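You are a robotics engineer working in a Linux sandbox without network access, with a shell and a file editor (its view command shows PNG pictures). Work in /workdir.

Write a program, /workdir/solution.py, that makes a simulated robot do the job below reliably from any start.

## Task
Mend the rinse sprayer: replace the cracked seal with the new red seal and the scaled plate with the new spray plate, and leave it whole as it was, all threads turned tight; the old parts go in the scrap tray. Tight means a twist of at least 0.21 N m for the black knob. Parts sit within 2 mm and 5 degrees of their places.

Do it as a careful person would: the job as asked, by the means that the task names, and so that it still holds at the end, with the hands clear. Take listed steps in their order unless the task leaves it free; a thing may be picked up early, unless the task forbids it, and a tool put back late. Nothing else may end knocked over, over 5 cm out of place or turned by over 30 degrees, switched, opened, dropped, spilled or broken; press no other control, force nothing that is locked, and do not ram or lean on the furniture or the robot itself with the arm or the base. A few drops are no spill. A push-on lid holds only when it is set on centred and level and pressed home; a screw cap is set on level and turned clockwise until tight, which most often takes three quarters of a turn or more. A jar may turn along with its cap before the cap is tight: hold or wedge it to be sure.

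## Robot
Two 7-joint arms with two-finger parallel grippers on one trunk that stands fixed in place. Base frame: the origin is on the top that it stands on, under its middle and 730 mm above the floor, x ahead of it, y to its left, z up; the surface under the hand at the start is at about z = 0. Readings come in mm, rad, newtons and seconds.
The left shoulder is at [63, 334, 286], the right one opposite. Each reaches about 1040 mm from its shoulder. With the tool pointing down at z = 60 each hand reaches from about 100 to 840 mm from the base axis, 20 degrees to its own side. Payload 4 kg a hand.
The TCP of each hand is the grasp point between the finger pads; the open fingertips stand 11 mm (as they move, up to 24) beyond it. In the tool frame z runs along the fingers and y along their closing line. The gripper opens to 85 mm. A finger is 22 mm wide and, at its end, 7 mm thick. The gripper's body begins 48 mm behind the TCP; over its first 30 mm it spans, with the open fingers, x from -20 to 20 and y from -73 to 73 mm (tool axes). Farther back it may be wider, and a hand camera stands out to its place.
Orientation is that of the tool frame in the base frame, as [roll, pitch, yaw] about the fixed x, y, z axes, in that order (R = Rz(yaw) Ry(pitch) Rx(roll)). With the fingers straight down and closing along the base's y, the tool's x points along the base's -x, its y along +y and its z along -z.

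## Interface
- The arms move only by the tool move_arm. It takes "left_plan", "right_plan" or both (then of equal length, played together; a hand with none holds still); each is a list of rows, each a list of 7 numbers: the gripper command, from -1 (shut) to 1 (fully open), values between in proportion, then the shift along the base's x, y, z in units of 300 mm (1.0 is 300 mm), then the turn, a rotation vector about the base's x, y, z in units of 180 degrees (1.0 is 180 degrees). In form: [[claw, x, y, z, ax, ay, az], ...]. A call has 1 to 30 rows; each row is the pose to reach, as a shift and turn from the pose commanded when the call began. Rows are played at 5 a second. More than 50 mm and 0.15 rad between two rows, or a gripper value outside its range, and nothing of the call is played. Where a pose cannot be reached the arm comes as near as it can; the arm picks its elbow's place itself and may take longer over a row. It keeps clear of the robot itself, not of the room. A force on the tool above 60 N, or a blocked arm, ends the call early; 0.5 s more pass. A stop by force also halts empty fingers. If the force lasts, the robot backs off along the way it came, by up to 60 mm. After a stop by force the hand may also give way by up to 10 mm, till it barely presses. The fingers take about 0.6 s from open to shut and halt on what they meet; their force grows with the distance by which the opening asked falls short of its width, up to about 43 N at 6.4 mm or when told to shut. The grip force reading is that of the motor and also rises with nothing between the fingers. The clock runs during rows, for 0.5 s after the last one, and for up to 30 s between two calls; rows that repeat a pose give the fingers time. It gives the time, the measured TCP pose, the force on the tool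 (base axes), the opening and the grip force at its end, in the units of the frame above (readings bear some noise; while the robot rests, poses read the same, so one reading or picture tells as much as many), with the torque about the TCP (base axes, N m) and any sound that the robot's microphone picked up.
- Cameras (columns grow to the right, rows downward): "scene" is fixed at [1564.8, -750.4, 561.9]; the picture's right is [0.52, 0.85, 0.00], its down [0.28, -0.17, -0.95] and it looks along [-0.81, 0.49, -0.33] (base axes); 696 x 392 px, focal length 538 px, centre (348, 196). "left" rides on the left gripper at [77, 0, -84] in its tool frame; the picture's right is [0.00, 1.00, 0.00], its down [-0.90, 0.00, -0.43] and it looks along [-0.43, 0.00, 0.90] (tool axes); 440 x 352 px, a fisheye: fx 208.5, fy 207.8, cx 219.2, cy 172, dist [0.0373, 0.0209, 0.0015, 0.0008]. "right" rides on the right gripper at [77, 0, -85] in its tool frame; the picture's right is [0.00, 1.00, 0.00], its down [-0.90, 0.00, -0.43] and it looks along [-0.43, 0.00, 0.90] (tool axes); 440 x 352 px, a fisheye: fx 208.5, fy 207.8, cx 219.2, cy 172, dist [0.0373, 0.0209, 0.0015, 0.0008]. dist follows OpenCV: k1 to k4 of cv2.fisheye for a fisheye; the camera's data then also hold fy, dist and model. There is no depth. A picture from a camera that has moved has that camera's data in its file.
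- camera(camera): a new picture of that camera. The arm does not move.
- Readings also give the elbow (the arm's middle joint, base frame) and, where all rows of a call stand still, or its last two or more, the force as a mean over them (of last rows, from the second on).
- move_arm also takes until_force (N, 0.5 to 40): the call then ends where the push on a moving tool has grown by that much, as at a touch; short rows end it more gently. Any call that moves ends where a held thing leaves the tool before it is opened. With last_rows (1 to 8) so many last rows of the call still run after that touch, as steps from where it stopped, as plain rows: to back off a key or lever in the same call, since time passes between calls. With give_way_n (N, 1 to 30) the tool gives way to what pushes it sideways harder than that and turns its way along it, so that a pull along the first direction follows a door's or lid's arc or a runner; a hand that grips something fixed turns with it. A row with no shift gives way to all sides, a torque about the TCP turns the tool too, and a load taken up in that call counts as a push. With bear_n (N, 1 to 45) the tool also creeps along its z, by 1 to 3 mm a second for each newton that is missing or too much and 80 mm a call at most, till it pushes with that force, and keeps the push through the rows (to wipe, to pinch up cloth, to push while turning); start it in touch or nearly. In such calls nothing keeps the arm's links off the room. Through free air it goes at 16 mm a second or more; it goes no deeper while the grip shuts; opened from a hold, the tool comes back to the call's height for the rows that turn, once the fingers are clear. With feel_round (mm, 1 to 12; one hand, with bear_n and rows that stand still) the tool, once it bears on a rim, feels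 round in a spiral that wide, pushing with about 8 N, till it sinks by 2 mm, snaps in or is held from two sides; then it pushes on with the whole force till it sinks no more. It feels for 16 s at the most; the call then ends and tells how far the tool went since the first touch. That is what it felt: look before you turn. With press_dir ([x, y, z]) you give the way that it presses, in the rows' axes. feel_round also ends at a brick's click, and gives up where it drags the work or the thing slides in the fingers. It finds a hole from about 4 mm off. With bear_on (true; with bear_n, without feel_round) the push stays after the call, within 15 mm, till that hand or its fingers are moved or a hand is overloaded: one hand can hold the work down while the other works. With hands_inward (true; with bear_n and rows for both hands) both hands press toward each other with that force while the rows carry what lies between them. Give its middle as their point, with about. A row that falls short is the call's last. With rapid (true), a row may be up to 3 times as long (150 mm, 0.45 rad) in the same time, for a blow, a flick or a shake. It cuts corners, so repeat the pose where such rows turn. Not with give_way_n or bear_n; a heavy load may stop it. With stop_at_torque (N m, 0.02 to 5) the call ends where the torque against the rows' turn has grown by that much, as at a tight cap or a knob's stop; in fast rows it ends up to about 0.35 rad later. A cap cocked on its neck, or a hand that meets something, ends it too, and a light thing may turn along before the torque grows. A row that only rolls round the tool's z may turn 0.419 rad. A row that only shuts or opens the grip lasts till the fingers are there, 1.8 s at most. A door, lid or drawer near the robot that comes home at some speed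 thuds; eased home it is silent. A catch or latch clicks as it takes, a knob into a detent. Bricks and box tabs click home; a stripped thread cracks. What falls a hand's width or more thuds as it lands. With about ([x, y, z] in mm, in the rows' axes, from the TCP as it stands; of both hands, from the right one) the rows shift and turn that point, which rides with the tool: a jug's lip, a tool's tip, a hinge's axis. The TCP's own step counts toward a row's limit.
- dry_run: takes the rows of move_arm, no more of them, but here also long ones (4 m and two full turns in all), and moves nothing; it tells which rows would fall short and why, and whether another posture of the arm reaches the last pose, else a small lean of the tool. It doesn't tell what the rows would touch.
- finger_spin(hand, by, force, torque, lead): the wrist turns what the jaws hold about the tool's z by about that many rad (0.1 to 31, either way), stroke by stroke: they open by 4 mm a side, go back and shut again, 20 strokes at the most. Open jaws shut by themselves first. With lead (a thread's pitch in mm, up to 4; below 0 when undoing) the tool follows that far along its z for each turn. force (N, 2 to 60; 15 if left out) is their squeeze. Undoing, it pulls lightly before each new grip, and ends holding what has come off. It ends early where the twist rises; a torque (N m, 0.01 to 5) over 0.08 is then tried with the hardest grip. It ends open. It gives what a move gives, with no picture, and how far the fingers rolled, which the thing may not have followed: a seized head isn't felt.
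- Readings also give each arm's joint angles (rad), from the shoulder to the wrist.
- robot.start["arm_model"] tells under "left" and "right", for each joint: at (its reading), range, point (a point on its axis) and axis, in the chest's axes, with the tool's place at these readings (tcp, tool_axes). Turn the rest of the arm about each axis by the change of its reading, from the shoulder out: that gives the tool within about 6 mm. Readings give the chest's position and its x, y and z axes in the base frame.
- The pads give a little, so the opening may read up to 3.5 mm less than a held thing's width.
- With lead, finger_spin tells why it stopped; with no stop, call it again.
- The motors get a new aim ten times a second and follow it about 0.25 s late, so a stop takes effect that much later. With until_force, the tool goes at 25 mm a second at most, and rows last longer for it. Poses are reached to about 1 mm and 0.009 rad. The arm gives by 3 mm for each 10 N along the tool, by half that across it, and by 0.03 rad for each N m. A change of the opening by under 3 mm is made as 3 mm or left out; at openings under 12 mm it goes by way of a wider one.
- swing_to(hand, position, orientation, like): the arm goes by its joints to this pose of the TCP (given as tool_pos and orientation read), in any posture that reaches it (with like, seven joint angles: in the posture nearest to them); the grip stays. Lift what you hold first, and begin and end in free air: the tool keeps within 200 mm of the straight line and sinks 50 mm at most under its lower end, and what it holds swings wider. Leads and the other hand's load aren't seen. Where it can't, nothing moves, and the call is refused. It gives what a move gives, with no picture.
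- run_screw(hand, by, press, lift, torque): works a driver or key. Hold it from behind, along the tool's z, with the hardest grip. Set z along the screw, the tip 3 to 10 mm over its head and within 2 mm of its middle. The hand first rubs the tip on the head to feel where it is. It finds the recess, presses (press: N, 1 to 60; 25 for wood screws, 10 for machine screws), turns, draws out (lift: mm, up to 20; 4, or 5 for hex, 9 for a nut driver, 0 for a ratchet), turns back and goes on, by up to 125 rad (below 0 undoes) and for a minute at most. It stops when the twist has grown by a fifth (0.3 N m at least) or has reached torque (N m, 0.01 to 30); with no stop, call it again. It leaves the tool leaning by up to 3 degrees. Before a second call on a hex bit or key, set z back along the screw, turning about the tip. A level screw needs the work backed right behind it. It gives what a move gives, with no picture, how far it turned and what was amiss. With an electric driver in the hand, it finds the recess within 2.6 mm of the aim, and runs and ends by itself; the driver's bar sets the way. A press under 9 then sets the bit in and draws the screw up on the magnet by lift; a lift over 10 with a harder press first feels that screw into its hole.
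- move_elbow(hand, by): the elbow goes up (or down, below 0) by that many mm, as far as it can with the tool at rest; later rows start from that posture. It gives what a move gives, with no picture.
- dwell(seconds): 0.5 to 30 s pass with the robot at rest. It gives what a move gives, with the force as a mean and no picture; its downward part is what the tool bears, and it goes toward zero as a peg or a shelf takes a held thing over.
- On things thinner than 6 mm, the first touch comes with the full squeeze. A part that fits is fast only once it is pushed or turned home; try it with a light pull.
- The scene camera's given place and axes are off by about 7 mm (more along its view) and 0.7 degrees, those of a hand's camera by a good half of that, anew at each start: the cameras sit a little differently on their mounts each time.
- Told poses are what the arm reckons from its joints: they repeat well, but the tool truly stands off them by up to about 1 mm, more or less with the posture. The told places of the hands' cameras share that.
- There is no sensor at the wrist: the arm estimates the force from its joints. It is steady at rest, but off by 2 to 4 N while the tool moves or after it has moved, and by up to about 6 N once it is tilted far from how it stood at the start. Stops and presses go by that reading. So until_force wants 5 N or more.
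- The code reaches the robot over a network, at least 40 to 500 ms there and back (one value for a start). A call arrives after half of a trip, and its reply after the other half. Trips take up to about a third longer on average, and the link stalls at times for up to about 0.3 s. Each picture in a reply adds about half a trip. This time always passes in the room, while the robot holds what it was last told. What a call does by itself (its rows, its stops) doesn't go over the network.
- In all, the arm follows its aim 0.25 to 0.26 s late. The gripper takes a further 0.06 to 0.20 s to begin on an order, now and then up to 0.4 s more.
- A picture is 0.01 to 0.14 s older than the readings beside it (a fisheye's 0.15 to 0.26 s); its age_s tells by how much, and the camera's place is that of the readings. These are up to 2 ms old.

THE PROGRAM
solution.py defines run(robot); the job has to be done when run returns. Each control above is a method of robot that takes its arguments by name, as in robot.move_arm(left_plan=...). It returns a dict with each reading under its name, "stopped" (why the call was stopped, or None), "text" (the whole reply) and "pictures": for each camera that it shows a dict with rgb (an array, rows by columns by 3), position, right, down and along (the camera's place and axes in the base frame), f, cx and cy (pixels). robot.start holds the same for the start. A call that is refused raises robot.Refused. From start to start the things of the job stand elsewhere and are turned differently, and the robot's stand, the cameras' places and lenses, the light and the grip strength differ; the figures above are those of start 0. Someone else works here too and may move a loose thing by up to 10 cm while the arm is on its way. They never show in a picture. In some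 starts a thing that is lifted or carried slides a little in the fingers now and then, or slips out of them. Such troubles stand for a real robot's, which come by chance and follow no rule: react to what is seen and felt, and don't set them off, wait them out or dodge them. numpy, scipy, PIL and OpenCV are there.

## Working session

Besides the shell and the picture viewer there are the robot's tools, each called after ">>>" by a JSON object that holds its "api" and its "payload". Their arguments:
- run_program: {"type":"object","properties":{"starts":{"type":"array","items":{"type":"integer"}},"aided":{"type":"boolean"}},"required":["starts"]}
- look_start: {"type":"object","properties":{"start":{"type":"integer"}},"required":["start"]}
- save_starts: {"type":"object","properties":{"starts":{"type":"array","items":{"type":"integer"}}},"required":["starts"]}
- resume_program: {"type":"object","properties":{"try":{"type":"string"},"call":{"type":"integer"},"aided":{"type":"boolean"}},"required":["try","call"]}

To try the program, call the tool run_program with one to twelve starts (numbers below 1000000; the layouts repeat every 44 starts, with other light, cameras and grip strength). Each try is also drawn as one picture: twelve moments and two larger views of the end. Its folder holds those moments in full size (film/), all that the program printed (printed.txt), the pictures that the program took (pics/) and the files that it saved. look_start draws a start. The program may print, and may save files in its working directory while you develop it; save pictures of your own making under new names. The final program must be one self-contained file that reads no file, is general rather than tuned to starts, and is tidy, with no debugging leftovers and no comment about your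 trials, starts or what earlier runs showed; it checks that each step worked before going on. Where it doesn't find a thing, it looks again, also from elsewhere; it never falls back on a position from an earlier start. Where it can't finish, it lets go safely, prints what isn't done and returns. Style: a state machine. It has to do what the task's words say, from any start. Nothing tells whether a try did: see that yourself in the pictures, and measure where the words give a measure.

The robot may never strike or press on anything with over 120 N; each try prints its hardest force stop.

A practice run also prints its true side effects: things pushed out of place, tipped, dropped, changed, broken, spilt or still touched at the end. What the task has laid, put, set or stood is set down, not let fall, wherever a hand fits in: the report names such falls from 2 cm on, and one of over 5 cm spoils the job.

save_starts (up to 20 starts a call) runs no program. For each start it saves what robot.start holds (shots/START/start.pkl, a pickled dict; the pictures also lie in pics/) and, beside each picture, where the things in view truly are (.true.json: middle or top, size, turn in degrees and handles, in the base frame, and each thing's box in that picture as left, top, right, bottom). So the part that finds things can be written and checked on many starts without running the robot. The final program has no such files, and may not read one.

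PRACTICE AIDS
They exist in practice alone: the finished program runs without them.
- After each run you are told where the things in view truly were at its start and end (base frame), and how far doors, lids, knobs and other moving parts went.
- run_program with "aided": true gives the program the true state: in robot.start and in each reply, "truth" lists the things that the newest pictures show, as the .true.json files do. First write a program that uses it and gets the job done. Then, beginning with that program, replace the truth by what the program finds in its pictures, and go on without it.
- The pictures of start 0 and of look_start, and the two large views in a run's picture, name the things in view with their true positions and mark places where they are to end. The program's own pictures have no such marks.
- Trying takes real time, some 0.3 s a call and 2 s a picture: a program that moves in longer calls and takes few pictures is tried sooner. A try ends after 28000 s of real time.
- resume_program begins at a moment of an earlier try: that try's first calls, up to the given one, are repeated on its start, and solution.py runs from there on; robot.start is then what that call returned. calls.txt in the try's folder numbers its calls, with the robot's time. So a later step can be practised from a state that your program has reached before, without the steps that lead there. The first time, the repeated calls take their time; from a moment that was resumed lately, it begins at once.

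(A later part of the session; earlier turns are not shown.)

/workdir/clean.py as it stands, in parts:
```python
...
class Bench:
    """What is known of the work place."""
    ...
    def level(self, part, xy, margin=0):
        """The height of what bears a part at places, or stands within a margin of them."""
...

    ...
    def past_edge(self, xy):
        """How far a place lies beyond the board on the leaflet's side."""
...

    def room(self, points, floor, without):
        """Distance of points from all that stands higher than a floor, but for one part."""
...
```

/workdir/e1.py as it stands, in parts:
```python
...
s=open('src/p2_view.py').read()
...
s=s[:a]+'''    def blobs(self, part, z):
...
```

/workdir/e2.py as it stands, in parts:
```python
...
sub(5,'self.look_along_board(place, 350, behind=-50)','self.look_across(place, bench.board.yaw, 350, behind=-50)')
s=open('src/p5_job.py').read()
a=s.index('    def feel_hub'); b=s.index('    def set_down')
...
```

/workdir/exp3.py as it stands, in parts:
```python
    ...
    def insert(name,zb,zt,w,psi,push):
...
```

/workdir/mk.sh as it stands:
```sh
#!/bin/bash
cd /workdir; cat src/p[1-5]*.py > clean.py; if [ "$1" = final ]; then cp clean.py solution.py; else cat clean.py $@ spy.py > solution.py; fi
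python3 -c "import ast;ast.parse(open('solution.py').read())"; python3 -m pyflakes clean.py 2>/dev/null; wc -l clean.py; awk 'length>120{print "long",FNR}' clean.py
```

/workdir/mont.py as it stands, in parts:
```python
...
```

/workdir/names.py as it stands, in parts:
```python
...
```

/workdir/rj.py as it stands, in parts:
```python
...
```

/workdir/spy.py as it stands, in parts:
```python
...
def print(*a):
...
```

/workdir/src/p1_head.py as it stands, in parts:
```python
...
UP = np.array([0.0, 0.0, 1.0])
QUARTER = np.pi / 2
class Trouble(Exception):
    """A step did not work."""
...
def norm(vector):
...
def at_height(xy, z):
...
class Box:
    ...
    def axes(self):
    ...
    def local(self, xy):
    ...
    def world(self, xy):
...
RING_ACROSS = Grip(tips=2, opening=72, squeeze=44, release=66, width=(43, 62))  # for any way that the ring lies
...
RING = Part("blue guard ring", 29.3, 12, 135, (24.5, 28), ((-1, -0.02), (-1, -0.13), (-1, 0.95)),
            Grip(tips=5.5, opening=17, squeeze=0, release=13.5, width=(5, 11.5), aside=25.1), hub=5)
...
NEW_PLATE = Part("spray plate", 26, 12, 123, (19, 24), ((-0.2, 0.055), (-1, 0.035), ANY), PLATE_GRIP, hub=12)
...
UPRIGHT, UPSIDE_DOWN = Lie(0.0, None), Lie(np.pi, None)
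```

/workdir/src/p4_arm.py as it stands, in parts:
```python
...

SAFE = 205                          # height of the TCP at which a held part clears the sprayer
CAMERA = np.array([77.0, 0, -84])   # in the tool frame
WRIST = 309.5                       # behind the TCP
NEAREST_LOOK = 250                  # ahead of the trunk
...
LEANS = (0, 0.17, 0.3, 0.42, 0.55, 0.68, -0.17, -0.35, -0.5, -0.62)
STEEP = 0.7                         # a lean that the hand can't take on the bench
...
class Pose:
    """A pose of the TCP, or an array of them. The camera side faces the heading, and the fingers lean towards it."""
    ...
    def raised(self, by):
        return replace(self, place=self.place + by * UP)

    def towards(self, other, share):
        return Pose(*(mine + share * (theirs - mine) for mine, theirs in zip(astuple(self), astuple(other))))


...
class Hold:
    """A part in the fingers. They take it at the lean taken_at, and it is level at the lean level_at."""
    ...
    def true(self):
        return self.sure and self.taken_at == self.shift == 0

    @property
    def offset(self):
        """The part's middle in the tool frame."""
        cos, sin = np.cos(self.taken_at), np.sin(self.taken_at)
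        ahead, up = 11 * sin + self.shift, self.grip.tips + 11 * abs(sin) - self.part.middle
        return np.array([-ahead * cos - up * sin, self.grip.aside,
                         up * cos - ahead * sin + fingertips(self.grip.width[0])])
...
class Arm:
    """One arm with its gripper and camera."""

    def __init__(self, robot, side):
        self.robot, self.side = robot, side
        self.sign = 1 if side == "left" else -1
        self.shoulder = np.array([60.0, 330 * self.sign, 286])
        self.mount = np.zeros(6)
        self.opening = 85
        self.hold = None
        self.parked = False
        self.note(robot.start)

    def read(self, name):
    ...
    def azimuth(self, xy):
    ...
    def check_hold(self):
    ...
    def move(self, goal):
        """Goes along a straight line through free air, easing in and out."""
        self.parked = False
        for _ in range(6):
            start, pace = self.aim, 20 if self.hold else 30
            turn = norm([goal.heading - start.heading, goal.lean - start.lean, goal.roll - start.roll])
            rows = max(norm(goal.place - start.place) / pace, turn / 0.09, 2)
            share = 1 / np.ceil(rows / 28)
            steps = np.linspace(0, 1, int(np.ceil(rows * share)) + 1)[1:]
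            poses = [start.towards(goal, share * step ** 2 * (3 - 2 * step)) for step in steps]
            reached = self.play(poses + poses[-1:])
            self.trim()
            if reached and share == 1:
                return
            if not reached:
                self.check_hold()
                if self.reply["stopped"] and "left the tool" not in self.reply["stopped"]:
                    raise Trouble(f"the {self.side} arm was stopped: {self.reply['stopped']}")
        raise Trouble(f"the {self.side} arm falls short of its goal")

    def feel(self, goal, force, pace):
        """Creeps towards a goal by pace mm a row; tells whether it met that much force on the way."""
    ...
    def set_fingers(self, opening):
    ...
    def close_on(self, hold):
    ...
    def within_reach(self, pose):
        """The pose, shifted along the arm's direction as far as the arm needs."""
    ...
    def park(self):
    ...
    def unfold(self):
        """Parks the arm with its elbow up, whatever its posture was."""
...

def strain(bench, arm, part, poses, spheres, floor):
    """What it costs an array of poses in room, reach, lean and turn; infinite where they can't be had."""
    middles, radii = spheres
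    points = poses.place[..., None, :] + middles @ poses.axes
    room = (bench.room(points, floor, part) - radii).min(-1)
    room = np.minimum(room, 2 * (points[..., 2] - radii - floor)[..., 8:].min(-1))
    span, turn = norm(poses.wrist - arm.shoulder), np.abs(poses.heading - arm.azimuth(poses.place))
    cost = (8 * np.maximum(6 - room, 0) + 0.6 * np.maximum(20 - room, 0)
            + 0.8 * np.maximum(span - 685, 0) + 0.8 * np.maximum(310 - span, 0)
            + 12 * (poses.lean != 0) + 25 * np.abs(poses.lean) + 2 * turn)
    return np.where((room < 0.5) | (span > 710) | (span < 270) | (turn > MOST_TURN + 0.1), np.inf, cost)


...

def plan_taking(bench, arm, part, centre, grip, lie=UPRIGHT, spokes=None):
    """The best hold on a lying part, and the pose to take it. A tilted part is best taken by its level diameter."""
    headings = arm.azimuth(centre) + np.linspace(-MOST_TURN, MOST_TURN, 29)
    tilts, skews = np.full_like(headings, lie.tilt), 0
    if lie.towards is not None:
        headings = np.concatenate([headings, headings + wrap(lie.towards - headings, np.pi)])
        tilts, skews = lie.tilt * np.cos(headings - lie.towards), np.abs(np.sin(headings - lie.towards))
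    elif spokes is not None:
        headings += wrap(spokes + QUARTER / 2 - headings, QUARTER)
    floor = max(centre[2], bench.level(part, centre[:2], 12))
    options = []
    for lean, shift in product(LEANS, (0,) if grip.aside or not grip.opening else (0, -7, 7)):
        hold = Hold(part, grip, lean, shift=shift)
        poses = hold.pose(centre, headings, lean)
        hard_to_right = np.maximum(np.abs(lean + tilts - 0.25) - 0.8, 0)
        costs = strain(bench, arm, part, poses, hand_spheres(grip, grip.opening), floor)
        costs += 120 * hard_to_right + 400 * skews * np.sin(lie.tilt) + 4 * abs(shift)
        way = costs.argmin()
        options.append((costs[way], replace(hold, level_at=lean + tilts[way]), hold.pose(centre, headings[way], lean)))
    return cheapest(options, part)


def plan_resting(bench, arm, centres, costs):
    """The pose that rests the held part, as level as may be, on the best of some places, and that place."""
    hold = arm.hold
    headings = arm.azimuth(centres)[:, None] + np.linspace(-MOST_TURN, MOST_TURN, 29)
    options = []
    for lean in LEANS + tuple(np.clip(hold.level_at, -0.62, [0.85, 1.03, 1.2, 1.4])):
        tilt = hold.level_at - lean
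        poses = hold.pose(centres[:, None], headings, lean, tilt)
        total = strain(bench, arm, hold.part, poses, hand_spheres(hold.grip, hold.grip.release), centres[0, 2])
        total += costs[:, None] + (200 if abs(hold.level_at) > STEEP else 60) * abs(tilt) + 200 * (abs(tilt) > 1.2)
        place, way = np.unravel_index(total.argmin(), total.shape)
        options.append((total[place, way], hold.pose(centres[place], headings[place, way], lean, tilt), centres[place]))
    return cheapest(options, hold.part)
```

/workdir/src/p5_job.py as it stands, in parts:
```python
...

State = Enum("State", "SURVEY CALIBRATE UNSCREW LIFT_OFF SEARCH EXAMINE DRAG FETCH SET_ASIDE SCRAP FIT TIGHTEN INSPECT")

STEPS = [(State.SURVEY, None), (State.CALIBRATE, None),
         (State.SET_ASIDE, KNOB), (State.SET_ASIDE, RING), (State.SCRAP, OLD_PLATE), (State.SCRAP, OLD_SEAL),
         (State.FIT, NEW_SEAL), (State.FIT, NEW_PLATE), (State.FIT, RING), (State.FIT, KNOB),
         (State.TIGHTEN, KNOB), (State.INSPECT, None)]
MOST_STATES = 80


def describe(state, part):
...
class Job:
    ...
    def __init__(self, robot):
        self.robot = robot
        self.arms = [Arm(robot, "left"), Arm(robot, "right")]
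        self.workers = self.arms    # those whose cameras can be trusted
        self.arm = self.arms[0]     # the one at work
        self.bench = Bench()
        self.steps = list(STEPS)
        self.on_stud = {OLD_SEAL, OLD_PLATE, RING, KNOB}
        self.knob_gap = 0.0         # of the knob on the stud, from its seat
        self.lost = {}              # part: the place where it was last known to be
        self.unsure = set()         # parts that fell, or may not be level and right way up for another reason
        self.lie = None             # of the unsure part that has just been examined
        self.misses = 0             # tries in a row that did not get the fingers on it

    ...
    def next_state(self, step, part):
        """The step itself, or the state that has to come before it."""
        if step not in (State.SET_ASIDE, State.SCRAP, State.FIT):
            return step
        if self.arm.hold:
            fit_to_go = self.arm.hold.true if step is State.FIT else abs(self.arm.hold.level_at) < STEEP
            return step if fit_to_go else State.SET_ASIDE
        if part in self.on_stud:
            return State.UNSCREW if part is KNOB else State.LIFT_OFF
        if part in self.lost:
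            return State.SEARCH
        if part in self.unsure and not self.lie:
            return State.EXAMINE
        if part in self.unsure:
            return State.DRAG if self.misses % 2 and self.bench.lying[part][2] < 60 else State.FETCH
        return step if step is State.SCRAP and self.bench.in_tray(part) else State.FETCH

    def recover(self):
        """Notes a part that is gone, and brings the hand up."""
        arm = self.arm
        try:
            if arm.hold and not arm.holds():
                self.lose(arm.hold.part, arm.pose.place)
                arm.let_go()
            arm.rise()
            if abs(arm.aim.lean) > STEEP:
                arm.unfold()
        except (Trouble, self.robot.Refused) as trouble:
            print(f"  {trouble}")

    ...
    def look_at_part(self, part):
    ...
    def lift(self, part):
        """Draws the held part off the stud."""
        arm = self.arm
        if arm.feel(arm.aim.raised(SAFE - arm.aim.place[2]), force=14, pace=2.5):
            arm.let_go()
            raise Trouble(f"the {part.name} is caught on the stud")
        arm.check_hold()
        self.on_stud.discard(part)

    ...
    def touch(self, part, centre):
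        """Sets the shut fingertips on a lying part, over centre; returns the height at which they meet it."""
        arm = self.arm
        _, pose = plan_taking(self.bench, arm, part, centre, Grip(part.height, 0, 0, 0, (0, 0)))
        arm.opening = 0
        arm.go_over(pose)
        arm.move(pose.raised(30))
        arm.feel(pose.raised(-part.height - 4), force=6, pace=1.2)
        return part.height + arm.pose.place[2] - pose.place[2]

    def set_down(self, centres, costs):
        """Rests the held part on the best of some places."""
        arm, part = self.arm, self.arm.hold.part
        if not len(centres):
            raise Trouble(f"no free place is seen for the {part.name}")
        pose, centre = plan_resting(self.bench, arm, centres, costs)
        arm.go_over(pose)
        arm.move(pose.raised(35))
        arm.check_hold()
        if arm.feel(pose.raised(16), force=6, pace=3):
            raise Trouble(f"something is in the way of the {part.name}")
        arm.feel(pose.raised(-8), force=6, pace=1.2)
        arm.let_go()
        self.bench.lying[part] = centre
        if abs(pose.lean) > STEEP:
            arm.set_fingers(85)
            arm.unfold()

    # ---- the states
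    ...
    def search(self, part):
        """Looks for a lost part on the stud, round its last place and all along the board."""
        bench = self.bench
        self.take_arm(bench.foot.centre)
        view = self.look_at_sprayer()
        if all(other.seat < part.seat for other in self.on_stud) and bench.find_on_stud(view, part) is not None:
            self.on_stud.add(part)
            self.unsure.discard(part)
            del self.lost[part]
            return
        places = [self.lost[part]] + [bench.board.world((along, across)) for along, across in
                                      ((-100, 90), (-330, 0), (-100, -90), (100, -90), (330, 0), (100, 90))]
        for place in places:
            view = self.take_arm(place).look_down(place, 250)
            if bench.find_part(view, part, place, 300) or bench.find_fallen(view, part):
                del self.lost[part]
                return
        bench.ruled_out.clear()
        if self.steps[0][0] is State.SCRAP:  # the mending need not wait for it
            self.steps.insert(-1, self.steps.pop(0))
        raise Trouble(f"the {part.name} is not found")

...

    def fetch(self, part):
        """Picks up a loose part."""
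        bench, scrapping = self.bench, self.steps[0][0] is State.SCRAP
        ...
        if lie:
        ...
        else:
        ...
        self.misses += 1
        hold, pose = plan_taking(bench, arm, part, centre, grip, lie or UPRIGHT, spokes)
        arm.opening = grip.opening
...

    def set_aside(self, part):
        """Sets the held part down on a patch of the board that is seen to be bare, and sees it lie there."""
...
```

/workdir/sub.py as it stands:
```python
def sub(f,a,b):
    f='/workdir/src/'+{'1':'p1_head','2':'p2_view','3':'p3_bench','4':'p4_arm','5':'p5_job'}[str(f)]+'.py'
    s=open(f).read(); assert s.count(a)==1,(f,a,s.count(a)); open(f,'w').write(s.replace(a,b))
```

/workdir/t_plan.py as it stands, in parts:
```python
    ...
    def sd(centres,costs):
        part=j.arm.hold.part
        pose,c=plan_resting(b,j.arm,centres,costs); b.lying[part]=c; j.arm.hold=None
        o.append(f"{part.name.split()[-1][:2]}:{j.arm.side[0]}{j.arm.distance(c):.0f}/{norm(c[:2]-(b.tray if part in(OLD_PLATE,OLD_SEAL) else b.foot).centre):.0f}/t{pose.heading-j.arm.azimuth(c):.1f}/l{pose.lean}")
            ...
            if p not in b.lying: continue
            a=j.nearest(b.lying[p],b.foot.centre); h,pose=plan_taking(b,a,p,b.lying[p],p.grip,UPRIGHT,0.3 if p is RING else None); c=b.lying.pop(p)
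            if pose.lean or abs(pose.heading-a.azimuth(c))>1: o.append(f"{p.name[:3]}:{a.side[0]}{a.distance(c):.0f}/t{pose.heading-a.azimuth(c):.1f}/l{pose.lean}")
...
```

```bash
cd /workdir && cat > e5.py <<'EOF'
from sub import sub
sub(4,'''        return self.sure and self.taken_at == self.shift == 0

''','''        return self.sure and self.taken_at == self.shift == 0

    @property
    def overturned(self):
        """Whether it is a disc held upside down, which does not stay put half way round on its rim."""
        return not self.part.neck and self.level_at - self.taken_at > 2

''')
sub(4,'''        hold = Hold(part, grip, lean, shift=shift)
        poses = hold.pose(centre, headings, lean)
        hard_to_right = np.maximum(np.abs(lean + tilts - 0.25) - 0.8, 0)
''','''        hold = Hold(part, grip, lean, lean + lie.tilt, shift)
        poses = hold.pose(centre, headings, lean)
        hard_to_right = 0 if hold.overturned else np.maximum(np.abs(lean + tilts) - 0.65, 0)
''')
sub(4,'''    for lean in LEANS + tuple(np.clip(hold.level_at, -0.62, [0.85, 1.03, 1.2, 1.4])):
''','''    for lean in (*LEANS, np.clip(hold.level_at, min(LEANS), max(LEANS))):
''')
sub(4,'''        total += costs[:, None] + (200 if abs(hold.level_at) > STEEP else 60) * abs(tilt) + 200 * (abs(tilt) > 1.2)
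''','''        total += costs[:, None] + (200 if abs(hold.level_at) > STEEP else 60) * abs(tilt)
''')
sub(5,'''        if abs(pose.lean) > STEEP:
            arm.set_fingers(85)
            arm.unfold()
''','')
sub(5,'''            if abs(arm.aim.lean) > STEEP:
                arm.unfold()
''','')
sub(5,'''State = Enum("State", "SURVEY CALIBRATE UNSCREW LIFT_OFF SEARCH EXAMINE DRAG FETCH SET_ASIDE SCRAP FIT TIGHTEN INSPECT")
''','''State = Enum("State", "SURVEY CALIBRATE UNSCREW LIFT_OFF FETCH SET_ASIDE SCRAP FIT TIGHTEN INSPECT "
                      "SEARCH EXAMINE DRAG TURN_OVER")
''')
sub(5,'''        if self.arm.hold:
            fit_to_go = self.arm.hold.true if step is State.FIT else abs(self.arm.hold.level_at) < STEEP
            return step if fit_to_go else State.SET_ASIDE
''','''        hold = self.arm.hold
        if hold and hold.overturned:
            return State.TURN_OVER
        if hold:
            fit_to_go = hold.true if step is State.FIT else abs(hold.level_at) < STEEP
            return step if fit_to_go else State.SET_ASIDE
''')
sub(5,'''        if self.steps[0][0] is State.SCRAP:  # the mending need not wait for it
            self.steps.insert(-1, self.steps.pop(0))
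''','')
sub(5,'''    def fetch(self, part):
''','''    def turn_over(self, part):
        """Passes the held part to the other hand, which takes it from the opposite side, crosswise."""
        giver, board = self.arm, self.bench.board
        taker = self.arms[1 - self.arms.index(giver)]
        holds = {giver: giver.hold, taker: Hold(part, giver.hold.grip, sure=False)}
        middle = at_height(board.world(board.local(MEETING[:2]) * (1, 0)), MEETING[2])
        meeting, apart = {}, {}
        for arm, hold in holds.items():
            pose = Pose(middle, -arm.sign * QUARTER, QUARTER + hold.taken_at, QUARTER / 2)
            meeting[arm] = replace(pose, place=middle - hold.offset @ pose.axes)
            apart[arm] = replace(pose, place=meeting[arm].place - 60 * pose.axes[2])
        try:
            taker.opening = 85
            for arm in (taker, giver):
                arm.unfold()
                arm.move(apart[arm])
            giver.move(meeting[giver])
            giver.check_hold()
            if taker.feel(meeting[taker], force=8, pace=3):
                raise Trouble(f"the other hand met the {part.name}")
            taker.close_on(holds[taker])
            self.arm, giver.hold = taker, None
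            giver.set_fingers(85)
        finally:
            for arm in sorted(self.arms, key=lambda arm: arm is self.arm):
                if not arm.parked:
                    arm.move(apart[arm])
                    arm.park()
        taker.check_hold()

    def fetch(self, part):
''')
sub(5,'''MOST_STATES = 80
''','''MOST_STATES = 80
MEETING = np.array([470.0, 0, 400])  # the hands meet over the middle of the board, near this place
''')
EOF
python3 e5.py; cat > h_flip.py <<'EOF'

# ---- development harness: turns parts over and back
MAXT=(8,2200)
_Job=Job
class Job(_Job):
    def __init__(s,robot):
        super().__init__(robot)
        s.steps=list(STEPS[:4])+[(State.FIT,NEW_PLATE),(State.FIT,RING)]; s.todo={NEW_PLATE:1,RING:1}
    def tr(s,part):
        for r in _SPY[0].rec[::-1]:
            for t in r['rep'].get('truth') or []:
                if t['name']==part.name and 'centre' in t: return f"{[int(c) for c in t['centre']]} tilt {t['tilt']}"
    def fit(s,part):
        if s.todo[part]:
            s.todo[part]-=1; s.unsure.add(part); s.arm.hold=replace(s.arm.hold,level_at=np.pi,sure=False,grip=RING_ACROSS if part is RING else part.grip)
            raise Trouble('FLIP')
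        print(f"  RESULT {part.name} {s.tr(part)}"); s.set_aside(part)
    def fetch(s,part):
        if part is RING and s.todo[part] and not s.lie: s.look_at_part(part); s.lie=UPRIGHT
        super().fetch(part)
EOF
./mk.sh h_flip.py; python3 names.py
```

```text
1459 clean.py
undefined set()
unused {'examine', 'turn_over', 'scrap', 'calibrate', 'survey', 'inspect', 'drag', 'tighten', 'lift_off', 'fetch', '__init__', 'unscrew', 'search'}
attrs set()
```

>>> {"api": "run_program", "payload": {"starts": [264,265,266,267], "aided": true}}

```text
start 264: the program ran to its end; ended at 416 s after 102 calls; force stops 0; side effects: spray plate is still touched; picture: runs/022_start264/film.png
truly, at the start (base frame, mm): rinse sprayer middle [655.0, -242.0, 85.0], turned -11.0 degrees; red seal middle [854.0, -109.0, 13.0], turned 71.0 degrees; spray plate middle [688.0, -120.0, 14.0], turned -89.0 degrees; blue guard ring middle [655.0, -242.0, 141.0], turned -11.0 degrees; black knob middle [655.0, -242.0, 152.0], turned -11.0 degrees; cracked seal middle [655.0, -242.0, 118.0], turned -11.0 degrees; scaled plate middle [655.0, -242.0, 129.0], turned -11.0 degrees; scrap tray top [310.0, -200.0, 12.0], turned 0.0 degrees; sprayer leaflet middle [576.0, 146.0, 133.0], turned 16.0 degrees; scrap tray middle [310.0, -200.0, 21.0], turned 0.0 degrees; yellow prep board middle [610.0, -200.0, 4.0], turned 0.0 degrees
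truly, at the end (base frame, mm): rinse sprayer middle [655.0, -242.0, 85.0], turned -11.0 degrees; red seal middle [854.0, -109.0, 13.0], turned 71.0 degrees; spray plate middle [677.0, -125.0, 212.0], turned -90.0 degrees; blue guard ring middle [487.0, -266.0, 14.0], turned -26.0 degrees; black knob middle [511.0, -123.0, 21.0], turned 3.0 degrees; cracked seal middle [655.0, -242.0, 118.0], turned -11.0 degrees; scaled plate middle [655.0, -242.0, 129.0], turned -11.0 degrees; scrap tray top [310.0, -200.0, 12.0], turned 0.0 degrees; yellow prep board middle [610.0, -200.0, 4.0], turned 0.0 degrees; sprayer leaflet middle [576.0, 146.0, 133.0], turned 16.0 degrees; scrap tray middle [310.0, -200.0, 21.0], turned 0.0 degrees
[88 416s]  ABORT too many troubles

start 265: the program ran to its end; ended at 542 s after 146 calls; force stops 0; side effects: spray plate is still touched; picture: runs/022_start265/film.png
truly, at the start (base frame, mm): rinse sprayer middle [630.0, 267.0, 85.0], turned -148.0 degrees; red seal middle [588.0, 109.0, 13.0], turned -179.0 degrees; spray plate middle [429.0, 148.0, 14.0], turned 47.0 degrees; blue guard ring middle [630.0, 267.0, 141.0], turned -148.0 degrees; black knob middle [630.0, 267.0, 152.0], turned -148.0 degrees; cracked seal middle [630.0, 267.0, 118.0], turned -148.0 degrees; scaled plate middle [630.0, 267.0, 129.0], turned -148.0 degrees; scrap tray top [890.0, 200.0, 12.0], turned -180.0 degrees; sprayer leaflet middle [525.0, -133.0, 133.0], turned 171.0 degrees; yellow prep board middle [590.0, 200.0, 4.0], turned -180.0 degrees
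truly, at the end (base frame, mm): rinse sprayer middle [630.0, 267.0, 85.0], turned -148.0 degrees; red seal middle [588.0, 109.0, 13.0], turned -179.0 degrees; spray plate middle [398.0, 351.0, 388.0], turned 35.0 degrees; blue guard ring middle [661.0, 149.0, 14.0], turned -161.0 degrees; black knob middle [446.0, 293.0, 21.0], turned -155.0 degrees; cracked seal middle [630.0, 267.0, 118.0], turned -148.0 degrees; scaled plate middle [630.0, 267.0, 129.0], turned -148.0 degrees; scrap tray top [890.0, 200.0, 12.0], turned -180.0 degrees
[135 542s]  ABORT too many troubles

start 266: the program ran to its end; ended at 617 s after 162 calls; force stops 0; side effects: spray plate is still touched; picture: runs/022_start266/film.png
truly, at the start (base frame, mm): rinse sprayer middle [426.0, 36.0, 85.0], turned 103.0 degrees; red seal middle [586.0, 273.0, 13.0], turned 63.0 degrees; spray plate middle [424.0, 169.0, 14.0], turned 99.0 degrees; blue guard ring middle [426.0, 36.0, 141.0], turned 103.0 degrees; black knob middle [426.0, 36.0, 152.0], turned 103.0 degrees; cracked seal middle [426.0, 36.0, 118.0], turned 103.0 degrees; scaled plate middle [426.0, 36.0, 129.0], turned 103.0 degrees; scrap tray top [500.0, -290.0, 12.0], turned 90.0 degrees; sprayer leaflet middle [177.0, -16.0, 133.0], turned 91.0 degrees; yellow prep board middle [500.0, 10.0, 4.0], turned 90.0 degrees; scrap tray middle [500.0, -290.0, 21.0], turned 90.0 degrees
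truly, at the end (base frame, mm): rinse sprayer middle [426.0, 36.0, 85.0], turned 104.0 degrees; red seal middle [586.0, 273.0, 13.0], turned 63.0 degrees; spray plate middle [417.0, 249.0, 388.0], turned 97.0 degrees; blue guard ring middle [603.0, -9.0, 14.0], turned 103.0 degrees; black knob middle [556.0, 85.0, 21.0], turned -57.0 degrees; cracked seal middle [426.0, 36.0, 118.0], turned 104.0 degrees; scaled plate middle [426.0, 36.0, 129.0], turned 104.0 degrees; scrap tray top [500.0, -290.0, 12.0], turned 90.0 degrees
truly, parts that move: brown carton back bottom flap turns from 90 (shut) to 0 (open) degrees: 0 at the start, 0 to 0 on the way, 0 at the end; brown carton front bottom flap turns from 90 (shut) to 0 (open) degrees: 0 at the start, 0 to 0 on the way, 0 at the end; brown carton left bottom flap turns from 90 (shut) to 0 (open) degrees: 0 at the start, 0 to 0 on the way, 0 at the end
[148 616s]  ABORT too many troubles

start 267: the program ran to its end; ended at 568 s after 160 calls; force stops 1, the hardest at 63 N; side effects: sprayer leaflet is still touched; picture: runs/022_start267/film.png
truly, at the start (base frame, mm): rinse sprayer middle [519.0, 54.0, 85.0], turned 27.0 degrees; red seal middle [715.0, 94.0, 13.0], turned -7.0 degrees; spray plate middle [440.0, 185.0, 14.0], turned -26.0 degrees; blue guard ring middle [519.0, 54.0, 141.0], turned 27.0 degrees; black knob middle [519.0, 54.0, 152.0], turned 27.0 degrees; cracked seal middle [519.0, 54.0, 118.0], turned 27.0 degrees; scaled plate middle [519.0, 54.0, 129.0], turned 27.0 degrees; scrap tray top [301.0, -113.0, 12.0], turned 45.0 degrees; sprayer leaflet middle [288.0, 296.0, 133.0], turned 44.0 degrees; yellow prep board middle [515.0, 98.0, 4.0], turned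 45.0 degrees; scrap tray middle [301.0, -113.0, 21.0], turned 45.0 degrees
truly, at the end (base frame, mm): rinse sprayer middle [539.0, 43.0, 85.0], turned 24.0 degrees; red seal middle [736.0, 74.0, 13.0], turned -9.0 degrees; spray plate middle [421.0, -53.0, 14.0], turned 78.0 degrees; blue guard ring middle [413.0, 14.0, 14.0], turned 35.0 degrees; black knob middle [379.0, -38.0, 22.0], turned 102.0 degrees; cracked seal middle [538.0, 43.0, 118.0], turned 25.0 degrees; scaled plate middle [538.0, 43.0, 129.0], turned 25.0 degrees; scrap tray top [312.0, -115.0, 12.0], turned 42.0 degrees; sprayer leaflet middle [341.0, 344.0, 133.0], turned 28.0 degrees; yellow prep board middle [537.0, 86.0, 4.0], turned 42.0 degrees
[149 568s]  ABORT too many troubles
```

```bash
cd /workdir && for s in 264 265 266 267; do grep -A12 FLIP runs/022_start$s/log.txt | cut -c1-200 | head -14; echo; done
```

```text
[73 363s]   FLIP
[74 364s] turn over: spray plate
[76 369s]   row 7 steps farther than a row can; nothing moved
[76 369s] turn over: spray plate
[78 377s]   row 7 steps farther than a row can; nothing moved
[78 377s] turn over: spray plate
[80 385s]   row 7 steps farther than a row can; nothing moved
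[80 385s] turn over: spray plate
[82 392s]   row 7 steps farther than a row can; nothing moved
[82 392s] turn over: spray plate
[84 400s]   row 7 steps farther than a row can; nothing moved
[84 400s] turn over: spray plate
[86 408s]   row 7 steps farther than a row can; nothing moved

[82 385s]   FLIP
[83 386s] turn over: spray plate
[90 402s]   the right arm was stopped: stopped in row 3 (right hand): the arm was blocked (hand on the other arm); the commanded pose is now the measured one
[90 402s] turn over: spray plate
[103 438s]   row 7 steps farther than a row can; nothing moved
[103 438s] turn over: spray plate
[111 464s]   row 7 steps farther than a row can; nothing moved
[111 464s] turn over: spray plate
[119 490s]   row 7 steps farther than a row can; nothing moved
[119 490s] turn over: spray plate
[127 516s]   row 7 steps farther than a row can; nothing moved
[127 516s] turn over: spray plate
[135 542s]   row 7 steps farther than a row can; nothing moved

[90 414s]   FLIP
[91 415s] turn over: spray plate
[100 446s]   row 7 steps farther than a row can; nothing moved
[100 446s] turn over: spray plate
[108 475s]   row 7 steps farther than a row can; nothing moved
[108 475s] turn over: spray plate
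[116 503s]   row 7 steps farther than a row can; nothing moved
[116 503s] turn over: spray plate
[124 531s]   row 7 steps farther than a row can; nothing moved
[124 531s] turn over: spray plate
[132 560s]   row 7 steps farther than a row can; nothing moved
[132 560s] turn over: spray plate
[140 588s]   row 7 steps farther than a row can; nothing moved

[90 397s]   FLIP
[91 398s] turn over: spray plate
[100 425s]   row 7 steps farther than a row can; nothing moved
[100 425s] turn over: spray plate
[108 450s]   row 7 steps farther than a row can; nothing moved
[108 450s] turn over: spray plate
[116 475s]   row 7 steps farther than a row can; nothing moved
[116 475s] turn over: spray plate
[124 500s]   row 7 steps farther than a row can; nothing moved
[124 500s] turn over: spray plate
[132 525s]   row 7 steps farther than a row can; nothing moved
[132 525s] turn over: spray plate
[140 548s]   row 9 steps farther than a row can; nothing moved
```

```bash
cd /workdir && python3 rr.py 022_start265 82 103 | cut -c1-200; python3 rj.py 022_start266 91 100 | cut -c1-200; tail -5 runs/022_start267/log.txt; python3 rr.py 022_start267 140 149 | cut -c1-200
```

```text
82 move_a l n8 t385 p[383.3,180.3,205.1] F[-0.8,-0.7,0.1] w51.2 g34.7 
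83 move_a l n3 t386 p[383.7,179.8,230.2] F[-0.4,0.2,0.4] w51.2 g34.6 
84 swing_ r n0 t387 p[299.9,-430.5,400.1] F[1.4,0.1,-1.3] w85.2 g0.0 
85 move_a r n16 t391 p[385.2,-154.8,399.7] F[2.5,0.1,-0.3] w85.2 g0.0 
86 move_a r n16 t395 p[471,121.8,400] F[3,1.1,-2.5] w85.2 g0.1 
87 move_a l n10 t398 p[377,185.8,360.4] F[-0.2,-1,-1.6] w51.2 g34.5 row 10 (right hand): the arm was blocked (hand on the other 
88 move_a r n3 t399 p[487.3,113.9,479.2] F[3.9,1.1,-1.1] w85.2 g0.1 
89 move_a r n3 t400 p[486.6,110.8,454] F[17.2,-8.1,33] w85.7 g1.1 
90 move_a r n3 t402 p[496.1,113.7,444.3] F[3.5,0.6,-1.4] w85.2 g0.1 row 3 (right hand): the arm was blocked (hand on the other a
91 move_a r n17 t406 p[397.5,-158.2,422.3] F[2.6,0.3,-1.4] w85.2 g0.0 
92 move_a r n17 t410 p[299.7,-429.4,399.4] F[1.3,-0.2,-0.4] w85.2 g0.0 
93 move_a r n16 t414 p[385,-155,399.5] F[2.2,1.3,-1.1] w85.2 g0.0 
94 move_a r n16 t418 p[471.3,120.7,400.4] F[2.3,1.5,-1.8] w85.2 g0.1 
95 move_a l n3 t419 p[368.9,194.7,377] F[0.1,0.2,-1.3] w51.2 g34.1 
96 move_a l n3 t420 p[373.8,189.3,390.1] F[1.4,-0.9,-0.4] w51.2 g34.7 
97 move_a l n3 t422 p[375.7,187.4,396.3] F[1.3,1.3,-1.5] w51.2 g34.2 
98 move_a l n3 t423 p[376.5,186.4,398.9] F[0.4,1.1,-1.7] w51.2 g34.5 
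99 swing_ l n0 t426 p[300.1,430.2,400.1] F[-0.1,-0.1,-0.1] w51.2 g34.5 
100 move_a l n16 t429 p[385.5,352.6,400] F[-0.1,-0.2,0.8] w51.2 g34.4 
101 move_a r n3 t431 p[471.3,120.8,400.4] F[2.1,1.4,-1.8] w85.2 g0.1 
102 move_a r n16 t435 p[385.5,-155.5,399.8] F[2.3,1,-1.1] w85.2 g0.0 
103 move_a r n16 t438 p[300.2,-429.7,400.7] F[-0.5,0,-1.4] w85.2 g0.1 
91 move l p[423,170,230] h-0.89 l0.00 q[0.7,0.3,0.4,1.8,-0.1,1.1,0.6] e[159,251,687] w50  
92 swin r p[300,-430,400] h-0.40 l-0.00 q[-0.3,-0.1,0.1,1.7,0.0,1.6,-0.0] e[6,-320,703] w85  
93 move r p[404,-254,400] h0.58 l0.79 q[0.1,-0.2,0.5,2.1,-0.8,1.2,1.1] e[-15,-341,700] w85  
94 move r p[507,-78,400] h1.57 l1.57 q[0.0,0.6,0.3,1.8,-1.5,1.8,1.6] e[302,-325,630] w85  
95 move l p[423,170,400] h-0.89 l0.00 q[0.7,0.2,0.4,1.3,-0.1,1.6,0.6] e[128,276,698] w50  
96 swin l p[300,430,400] h0.40 l-0.00 q[-0.3,-0.1,0.1,1.7,0.0,1.6,-0.0] e[6,321,703] w50  
97 move l p[404,254,400] h-0.58 l0.79 q[0.3,-0.5,0.0,2.2,0.1,0.5,0.5] e[-124,387,660] w50  
98 move r p[507,-77,400] h1.57 l1.57 q[0.0,0.6,0.3,1.8,-1.5,1.8,1.6] e[302,-325,630] w85  
99 move r p[404,-253,400] h0.59 l0.78 q[-0.0,-0.2,0.4,2.0,-0.8,1.2,1.2] e[-10,-335,701] w85  
100 move r p[300,-430,400] h-0.40 l0.00 q[-0.3,-0.1,0.1,1.7,0.0,1.6,-0.0] e[6,-318,703] w85  
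[140 548s]   row 9 steps farther than a row can; nothing moved
[141 550s] search: spray plate
[148 566s] examine: spray plate
[149 568s]   the left arm was stopped: stopped in row 7 (left hand): the force on the tool passed its limit at 63 N (the readings are from after the stop); the commanded pose is now the measured one
[149 568s]  ABORT too many troubles
140 move_a r n16 t548 p[300,-430.1,399.8] F[1.2,0.1,-0.5] w85.1 g0.1 
141 move_a l n2 t550 p[352.9,307.5,400] F[-2.6,0.5,0.8] w58.5 g0.0 
142 move_a l n13 t553 p[299.7,429.8,399.9] F[-0.1,-0.8,0] w58.5 g0.1 
143 move_a r n18 t557 p[460.2,6.5,204.4] F[0.8,-0.2,-0.4] w85.1 g0.1 
144 camera
145 move_a r n6 t559 p[460.4,6.5,340.6] F[0.6,0.7,0] w85.1 g0.1 
146 move_a r n17 t563 p[299.6,-430,399.8] F[0.3,-0.5,-0.5] w85.1 g0.0 
147 move_a l n8 t566 p[277.6,312.8,253.4] F[2.8,-1.6,9.8] w62.2 g3.4 
148 camera
149 move_a l n10 t568 p[380.7,403.4,244] F[-2.1,-1.1,7.7] w62.9 g1.5 row 7 (left hand): the force on the tool passed its limit at
```

```bash
cd /workdir && python3 rr.py 022_start267 128 148 "spray plate" | cut -c1-200; python3 rr.py pics 2 022_start267:144,148
```

```text
128 swing_ l n0 t512 p[299.8,430.1,400.1] F[-1.1,0.6,-0.5] w50.3 g44.0  |plat[299,430,378] y22.0 t1
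129 move_a l n16 t516 p[369.8,269.8,400] F[-3.1,0.6,-0.8] w50.3 g43.8  |plat[386,266,385] y-54.0 t48
130 move_a r n3 t517 p[439.2,-46.4,400.6] F[1,-0.5,-3.1] w85.1 g0.0  |plat[386,266,385] y-54.0 t48
131 move_a r n16 t521 p[369.4,-238.1,400.1] F[0.6,-1.9,-1.1] w85.1 g0.1  |plat[386,266,385] y-54.0 t48
132 move_a r n16 t525 p[300.5,-429.5,399.7] F[0.8,0.1,-0.6] w85.1 g0.0  |plat[386,266,385] y-54.0 t48
133 swing_ r n0 t526 p[300.2,-430.4,399.8] F[1.2,0.2,0] w85.1 g0.2  |plat[386,266,385] y-54.0 t48
134 move_a r n16 t530 p[369.2,-238,400] F[0.6,-1.4,-1.5] w85.1 g0.2  |plat[386,266,385] y-54.0 t48
135 move_a r n16 t533 p[439.1,-46,400.1] F[0.6,-1,-3.4] w85.1 g0.1  |plat[386,266,385] y-54.0 t48
136 swing_ l n0 t537 p[299.7,430,399.5] F[-0.7,-0.4,-0.6] w50.0 g43.6  |plat[298,429,375] y23.0 t4
137 move_a l n16 t539 p[353,307.4,400.1] F[-2.7,0.9,0.5] w10.7 g2.8 row 11 (left hand): the held thing left the tool; the comman HEARD thud |plat[368,64,49] y-159.0 t163
138 move_a r n3 t541 p[439,-45.9,400.1] F[0.5,-1.1,-3.5] w85.1 g0.0  |plat[406,-47,14] y80.0 t0
139 move_a r n16 t544 p[369.5,-238.1,400] F[-0.4,-0.6,-2.7] w85.1 g0.2  |plat[406,-47,14] y80.0 t0
140 move_a r n16 t548 p[300,-430.1,399.8] F[1.2,0.1,-0.5] w85.1 g0.1  |plat[406,-47,14] y80.0 t0
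141 move_a l n2 t550 p[352.9,307.5,400] F[-2.6,0.5,0.8] w58.5 g0.0  |plat[406,-47,14] y80.0 t0
142 move_a l n13 t553 p[299.7,429.8,399.9] F[-0.1,-0.8,0] w58.5 g0.1  |plat[406,-47,14] y80.0 t0
143 move_a r n18 t557 p[460.2,6.5,204.4] F[0.8,-0.2,-0.4] w85.1 g0.1  |plat[406,-47,14] y80.0 t0
144 camera |plat[406,-47,14] y80.0 t0
145 move_a r n6 t559 p[460.4,6.5,340.6] F[0.6,0.7,0] w85.1 g0.1  |plat[406,-47,14] y80.0 t0
146 move_a r n17 t563 p[299.6,-430,399.8] F[0.3,-0.5,-0.5] w85.1 g0.0  |plat[406,-47,14] y80.0 t0
147 move_a l n8 t566 p[277.6,312.8,253.4] F[2.8,-1.6,9.8] w62.2 g3.4  |plat[406,-47,14] y80.0 t0
148 camera |plat[406,-47,14] y80.0 t0
```

View /workdir/v/a.png

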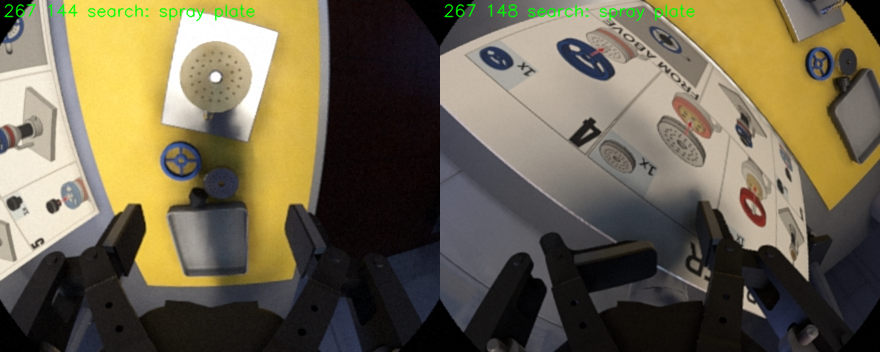

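```bash
cd /workdir && cat > e6.py <<'EOF'
from sub import sub
import re
sub(4,'''            turn = norm([goal.heading - start.heading, goal.lean - start.lean, goal.roll - start.roll])
''','''            turn = np.hypot(goal.heading - start.heading, goal.lean - start.lean) + abs(goal.roll - start.roll)
''')
sub(4,'''SAFE = 205                          # height of the TCP at which a held part clears the sprayer
''','''SAFE = 205                          # height of the TCP at which a held part clears the sprayer
OVER_LEAFLET = 320                  # and the leaflet
''')
sub(4,'''        return replace(self, place=self.place + by * UP)
''','''        return replace(self, place=self.place + by * UP)

    def at_least(self, z):
        return self.raised(max(0, z - self.place[2]))
''')
sub(4,'''    def __init__(self, robot, side):
        self.robot, self.side = robot, side
''','''    def __init__(self, robot, side, bench):
        self.robot, self.side, self.bench = robot, side, bench
''')
sub(4,'''    @property
    def safe(self):
        """The height at which the hand and what it holds clear the sprayer."""
        return SAFE + 25 * bool(self.hold and not self.hold.true)

    def rise(self, z=0):
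        z = max(z, self.safe)
        if self.aim.place[2] < SAFE - 70:
            self.move(self.aim.raised(35))
        if self.aim.place[2] < z - 12:
            self.move(self.within_reach(self.aim.raised(z - self.aim.place[2])))

    def go_over(self, pose):
        """Goes to a pose, or to the safe height above it, over everything on the bench."""
        self.rise()
        if np.abs(self.read("joint angles")[:3]).max() > 1.5:
            self.unfold()
        above = pose.raised(max(0, self.safe - pose.place[2]))
        if max(abs(pose.lean), abs(self.aim.lean)) * abs(pose.heading - self.aim.heading) > 0.25:
            for upright in (replace(self.aim, lean=0.0), replace(above, lean=0.0)):
                self.move(self.within_reach(upright))
        self.move(self.within_reach(above))
''','''    def safe(self, pose):
        """The height above a pose at which the hand and what it holds are clear of everything."""
        by_leaflet = self.bench.leaflet_side and self.bench.past_edge(pose.place[:2]) > 60
        return OVER_LEAFLET if by_leaflet else SAFE + 25 * bool(self.hold and not self.hold.true)

    def rise(self, z=0):
        z = max(z, self.safe(self.aim))
        if self.aim.place[2] < SAFE - 70:
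            self.move(self.aim.raised(35))
        if self.aim.place[2] < z - 12:
            self.move(self.within_reach(self.aim.at_least(z)))

    def go_over(self, pose):
        """Goes to a pose, or to the safe height above it, over everything on the bench."""
        self.rise(self.safe(pose))
        if np.abs(self.read("joint angles")[:3]).max() > 1.5:
            self.unfold()
        above = pose.at_least(self.safe(pose))
        across, way = above.at_least(self.safe(self.aim)), []
        if max(abs(pose.lean), abs(self.aim.lean)) * abs(pose.heading - self.aim.heading) > 0.25:
            way = [replace(self.aim, lean=0.0), replace(across, lean=0.0)]
        elif across.place[2] > above.place[2]:
            way = [across]
        for goal in (*way, above):
            self.move(self.within_reach(goal))
''')
sub(4,'''def strain(bench, arm, part, poses, spheres, floor):''','''def strain(arm, part, poses, spheres, floor):''')
sub(4,'''    room = (bench.room(points, floor, part) - radii).min(-1)''','''    room = (arm.bench.room(points, floor, part) - radii).min(-1)''')
sub(4,'def plan_taking(bench, arm, ','def plan_taking(arm, ')
sub(4,'floor = max(centre[2], bench.level(','floor = max(centre[2], arm.bench.level(')
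sub(4,'costs = strain(bench, arm, ','costs = strain(arm, ')
sub(4,'def plan_resting(bench, arm, ','def plan_resting(arm, ')
sub(4,'total = strain(bench, arm, ','total = strain(arm, ')
sub(5,'plan_taking(self.bench, arm, ','plan_taking(arm, ')
sub(5,'plan_taking(bench, arm, ','plan_taking(arm, ')
sub(5,'plan_resting(self.bench, arm, ','plan_resting(arm, ')
sub(5,'''        self.arms = [Arm(robot, "left"), Arm(robot, "right")]
        self.workers = self.arms    # those whose cameras can be trusted
        self.arm = self.arms[0]     # the one at work
        self.bench = Bench()
''','''        self.bench = Bench()
        self.arms = [Arm(robot, side, self.bench) for side in ("left", "right")]
        self.workers = self.arms    # those whose cameras can be trusted
        self.arm = self.arms[0]     # the one at work
''')
sub(5,"arm.feel(arm.aim.raised(SAFE - arm.aim.place[2]), force=14","arm.feel(arm.aim.at_least(SAFE), force=14")
s=open('src/p5_job.py').read()
a=s.index('    def turn_over('); b=s.index('    def fetch(')
s=s[:a]+'''    def turn_over(self, part):
        """Passes the held part to the other hand, which takes it from the opposite side, crosswise."""
        giver, board = self.arm, self.bench.board
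        taker = self.arms[1 - self.arms.index(giver)]
        holds = {giver: giver.hold, taker: Hold(part, giver.hold.grip, sure=False)}
        middle = at_height(board.world(board.local(MEETING[:2]) * (1, 0)), MEETING[2])
        meeting, apart = {}, {}
        for arm, hold in holds.items():
            pose = Pose(middle, -arm.sign * QUARTER, QUARTER + hold.taken_at, QUARTER / 2)
            meeting[arm] = replace(pose, place=middle - hold.offset @ pose.axes)
            apart[arm] = replace(pose, place=meeting[arm].place - 50 * pose.axes[2])
        taker.unfold()
        taker.opening = 85
        giver.go_over(Pose(middle, giver.azimuth(middle)))
        try:
            giver.move(meeting[giver])
            taker.move(apart[taker])
            if taker.feel(meeting[taker], force=8, pace=3):
                raise Trouble(f"the other hand met the {part.name}")
            giver.check_hold()
            taker.close_on(holds[taker])
            self.arm, giver.hold = taker, None
            giver.set_fingers(85)
        finally:
            for arm in self.arms:
                if arm is not self.arm and not arm.parked:
                    arm.move(apart[arm])
                    arm.park()
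            self.arm.move(Pose(middle, self.arm.azimuth(middle)))
        taker.check_hold()

'''+s[b:]
open('src/p5_job.py','w').write(s)
EOF
python3 e6.py; sed -i 's/plan_resting(b,j.arm/plan_resting(j.arm/; s/plan_taking(b,a,/plan_taking(a,/' t_plan.py; sed -i 's/^MAXT=(8,2200)/MAXT=(6,2200)/' h_flip.py; ./mk.sh h_flip.py; python3 names.py
```

```text
1467 clean.py
undefined set()
unused {'scrap', 'calibrate', 'turn_over', 'examine', '__init__', 'survey', 'tighten', 'unscrew', 'lift_off', 'drag', 'search', 'fetch', 'inspect'}
attrs set()
```

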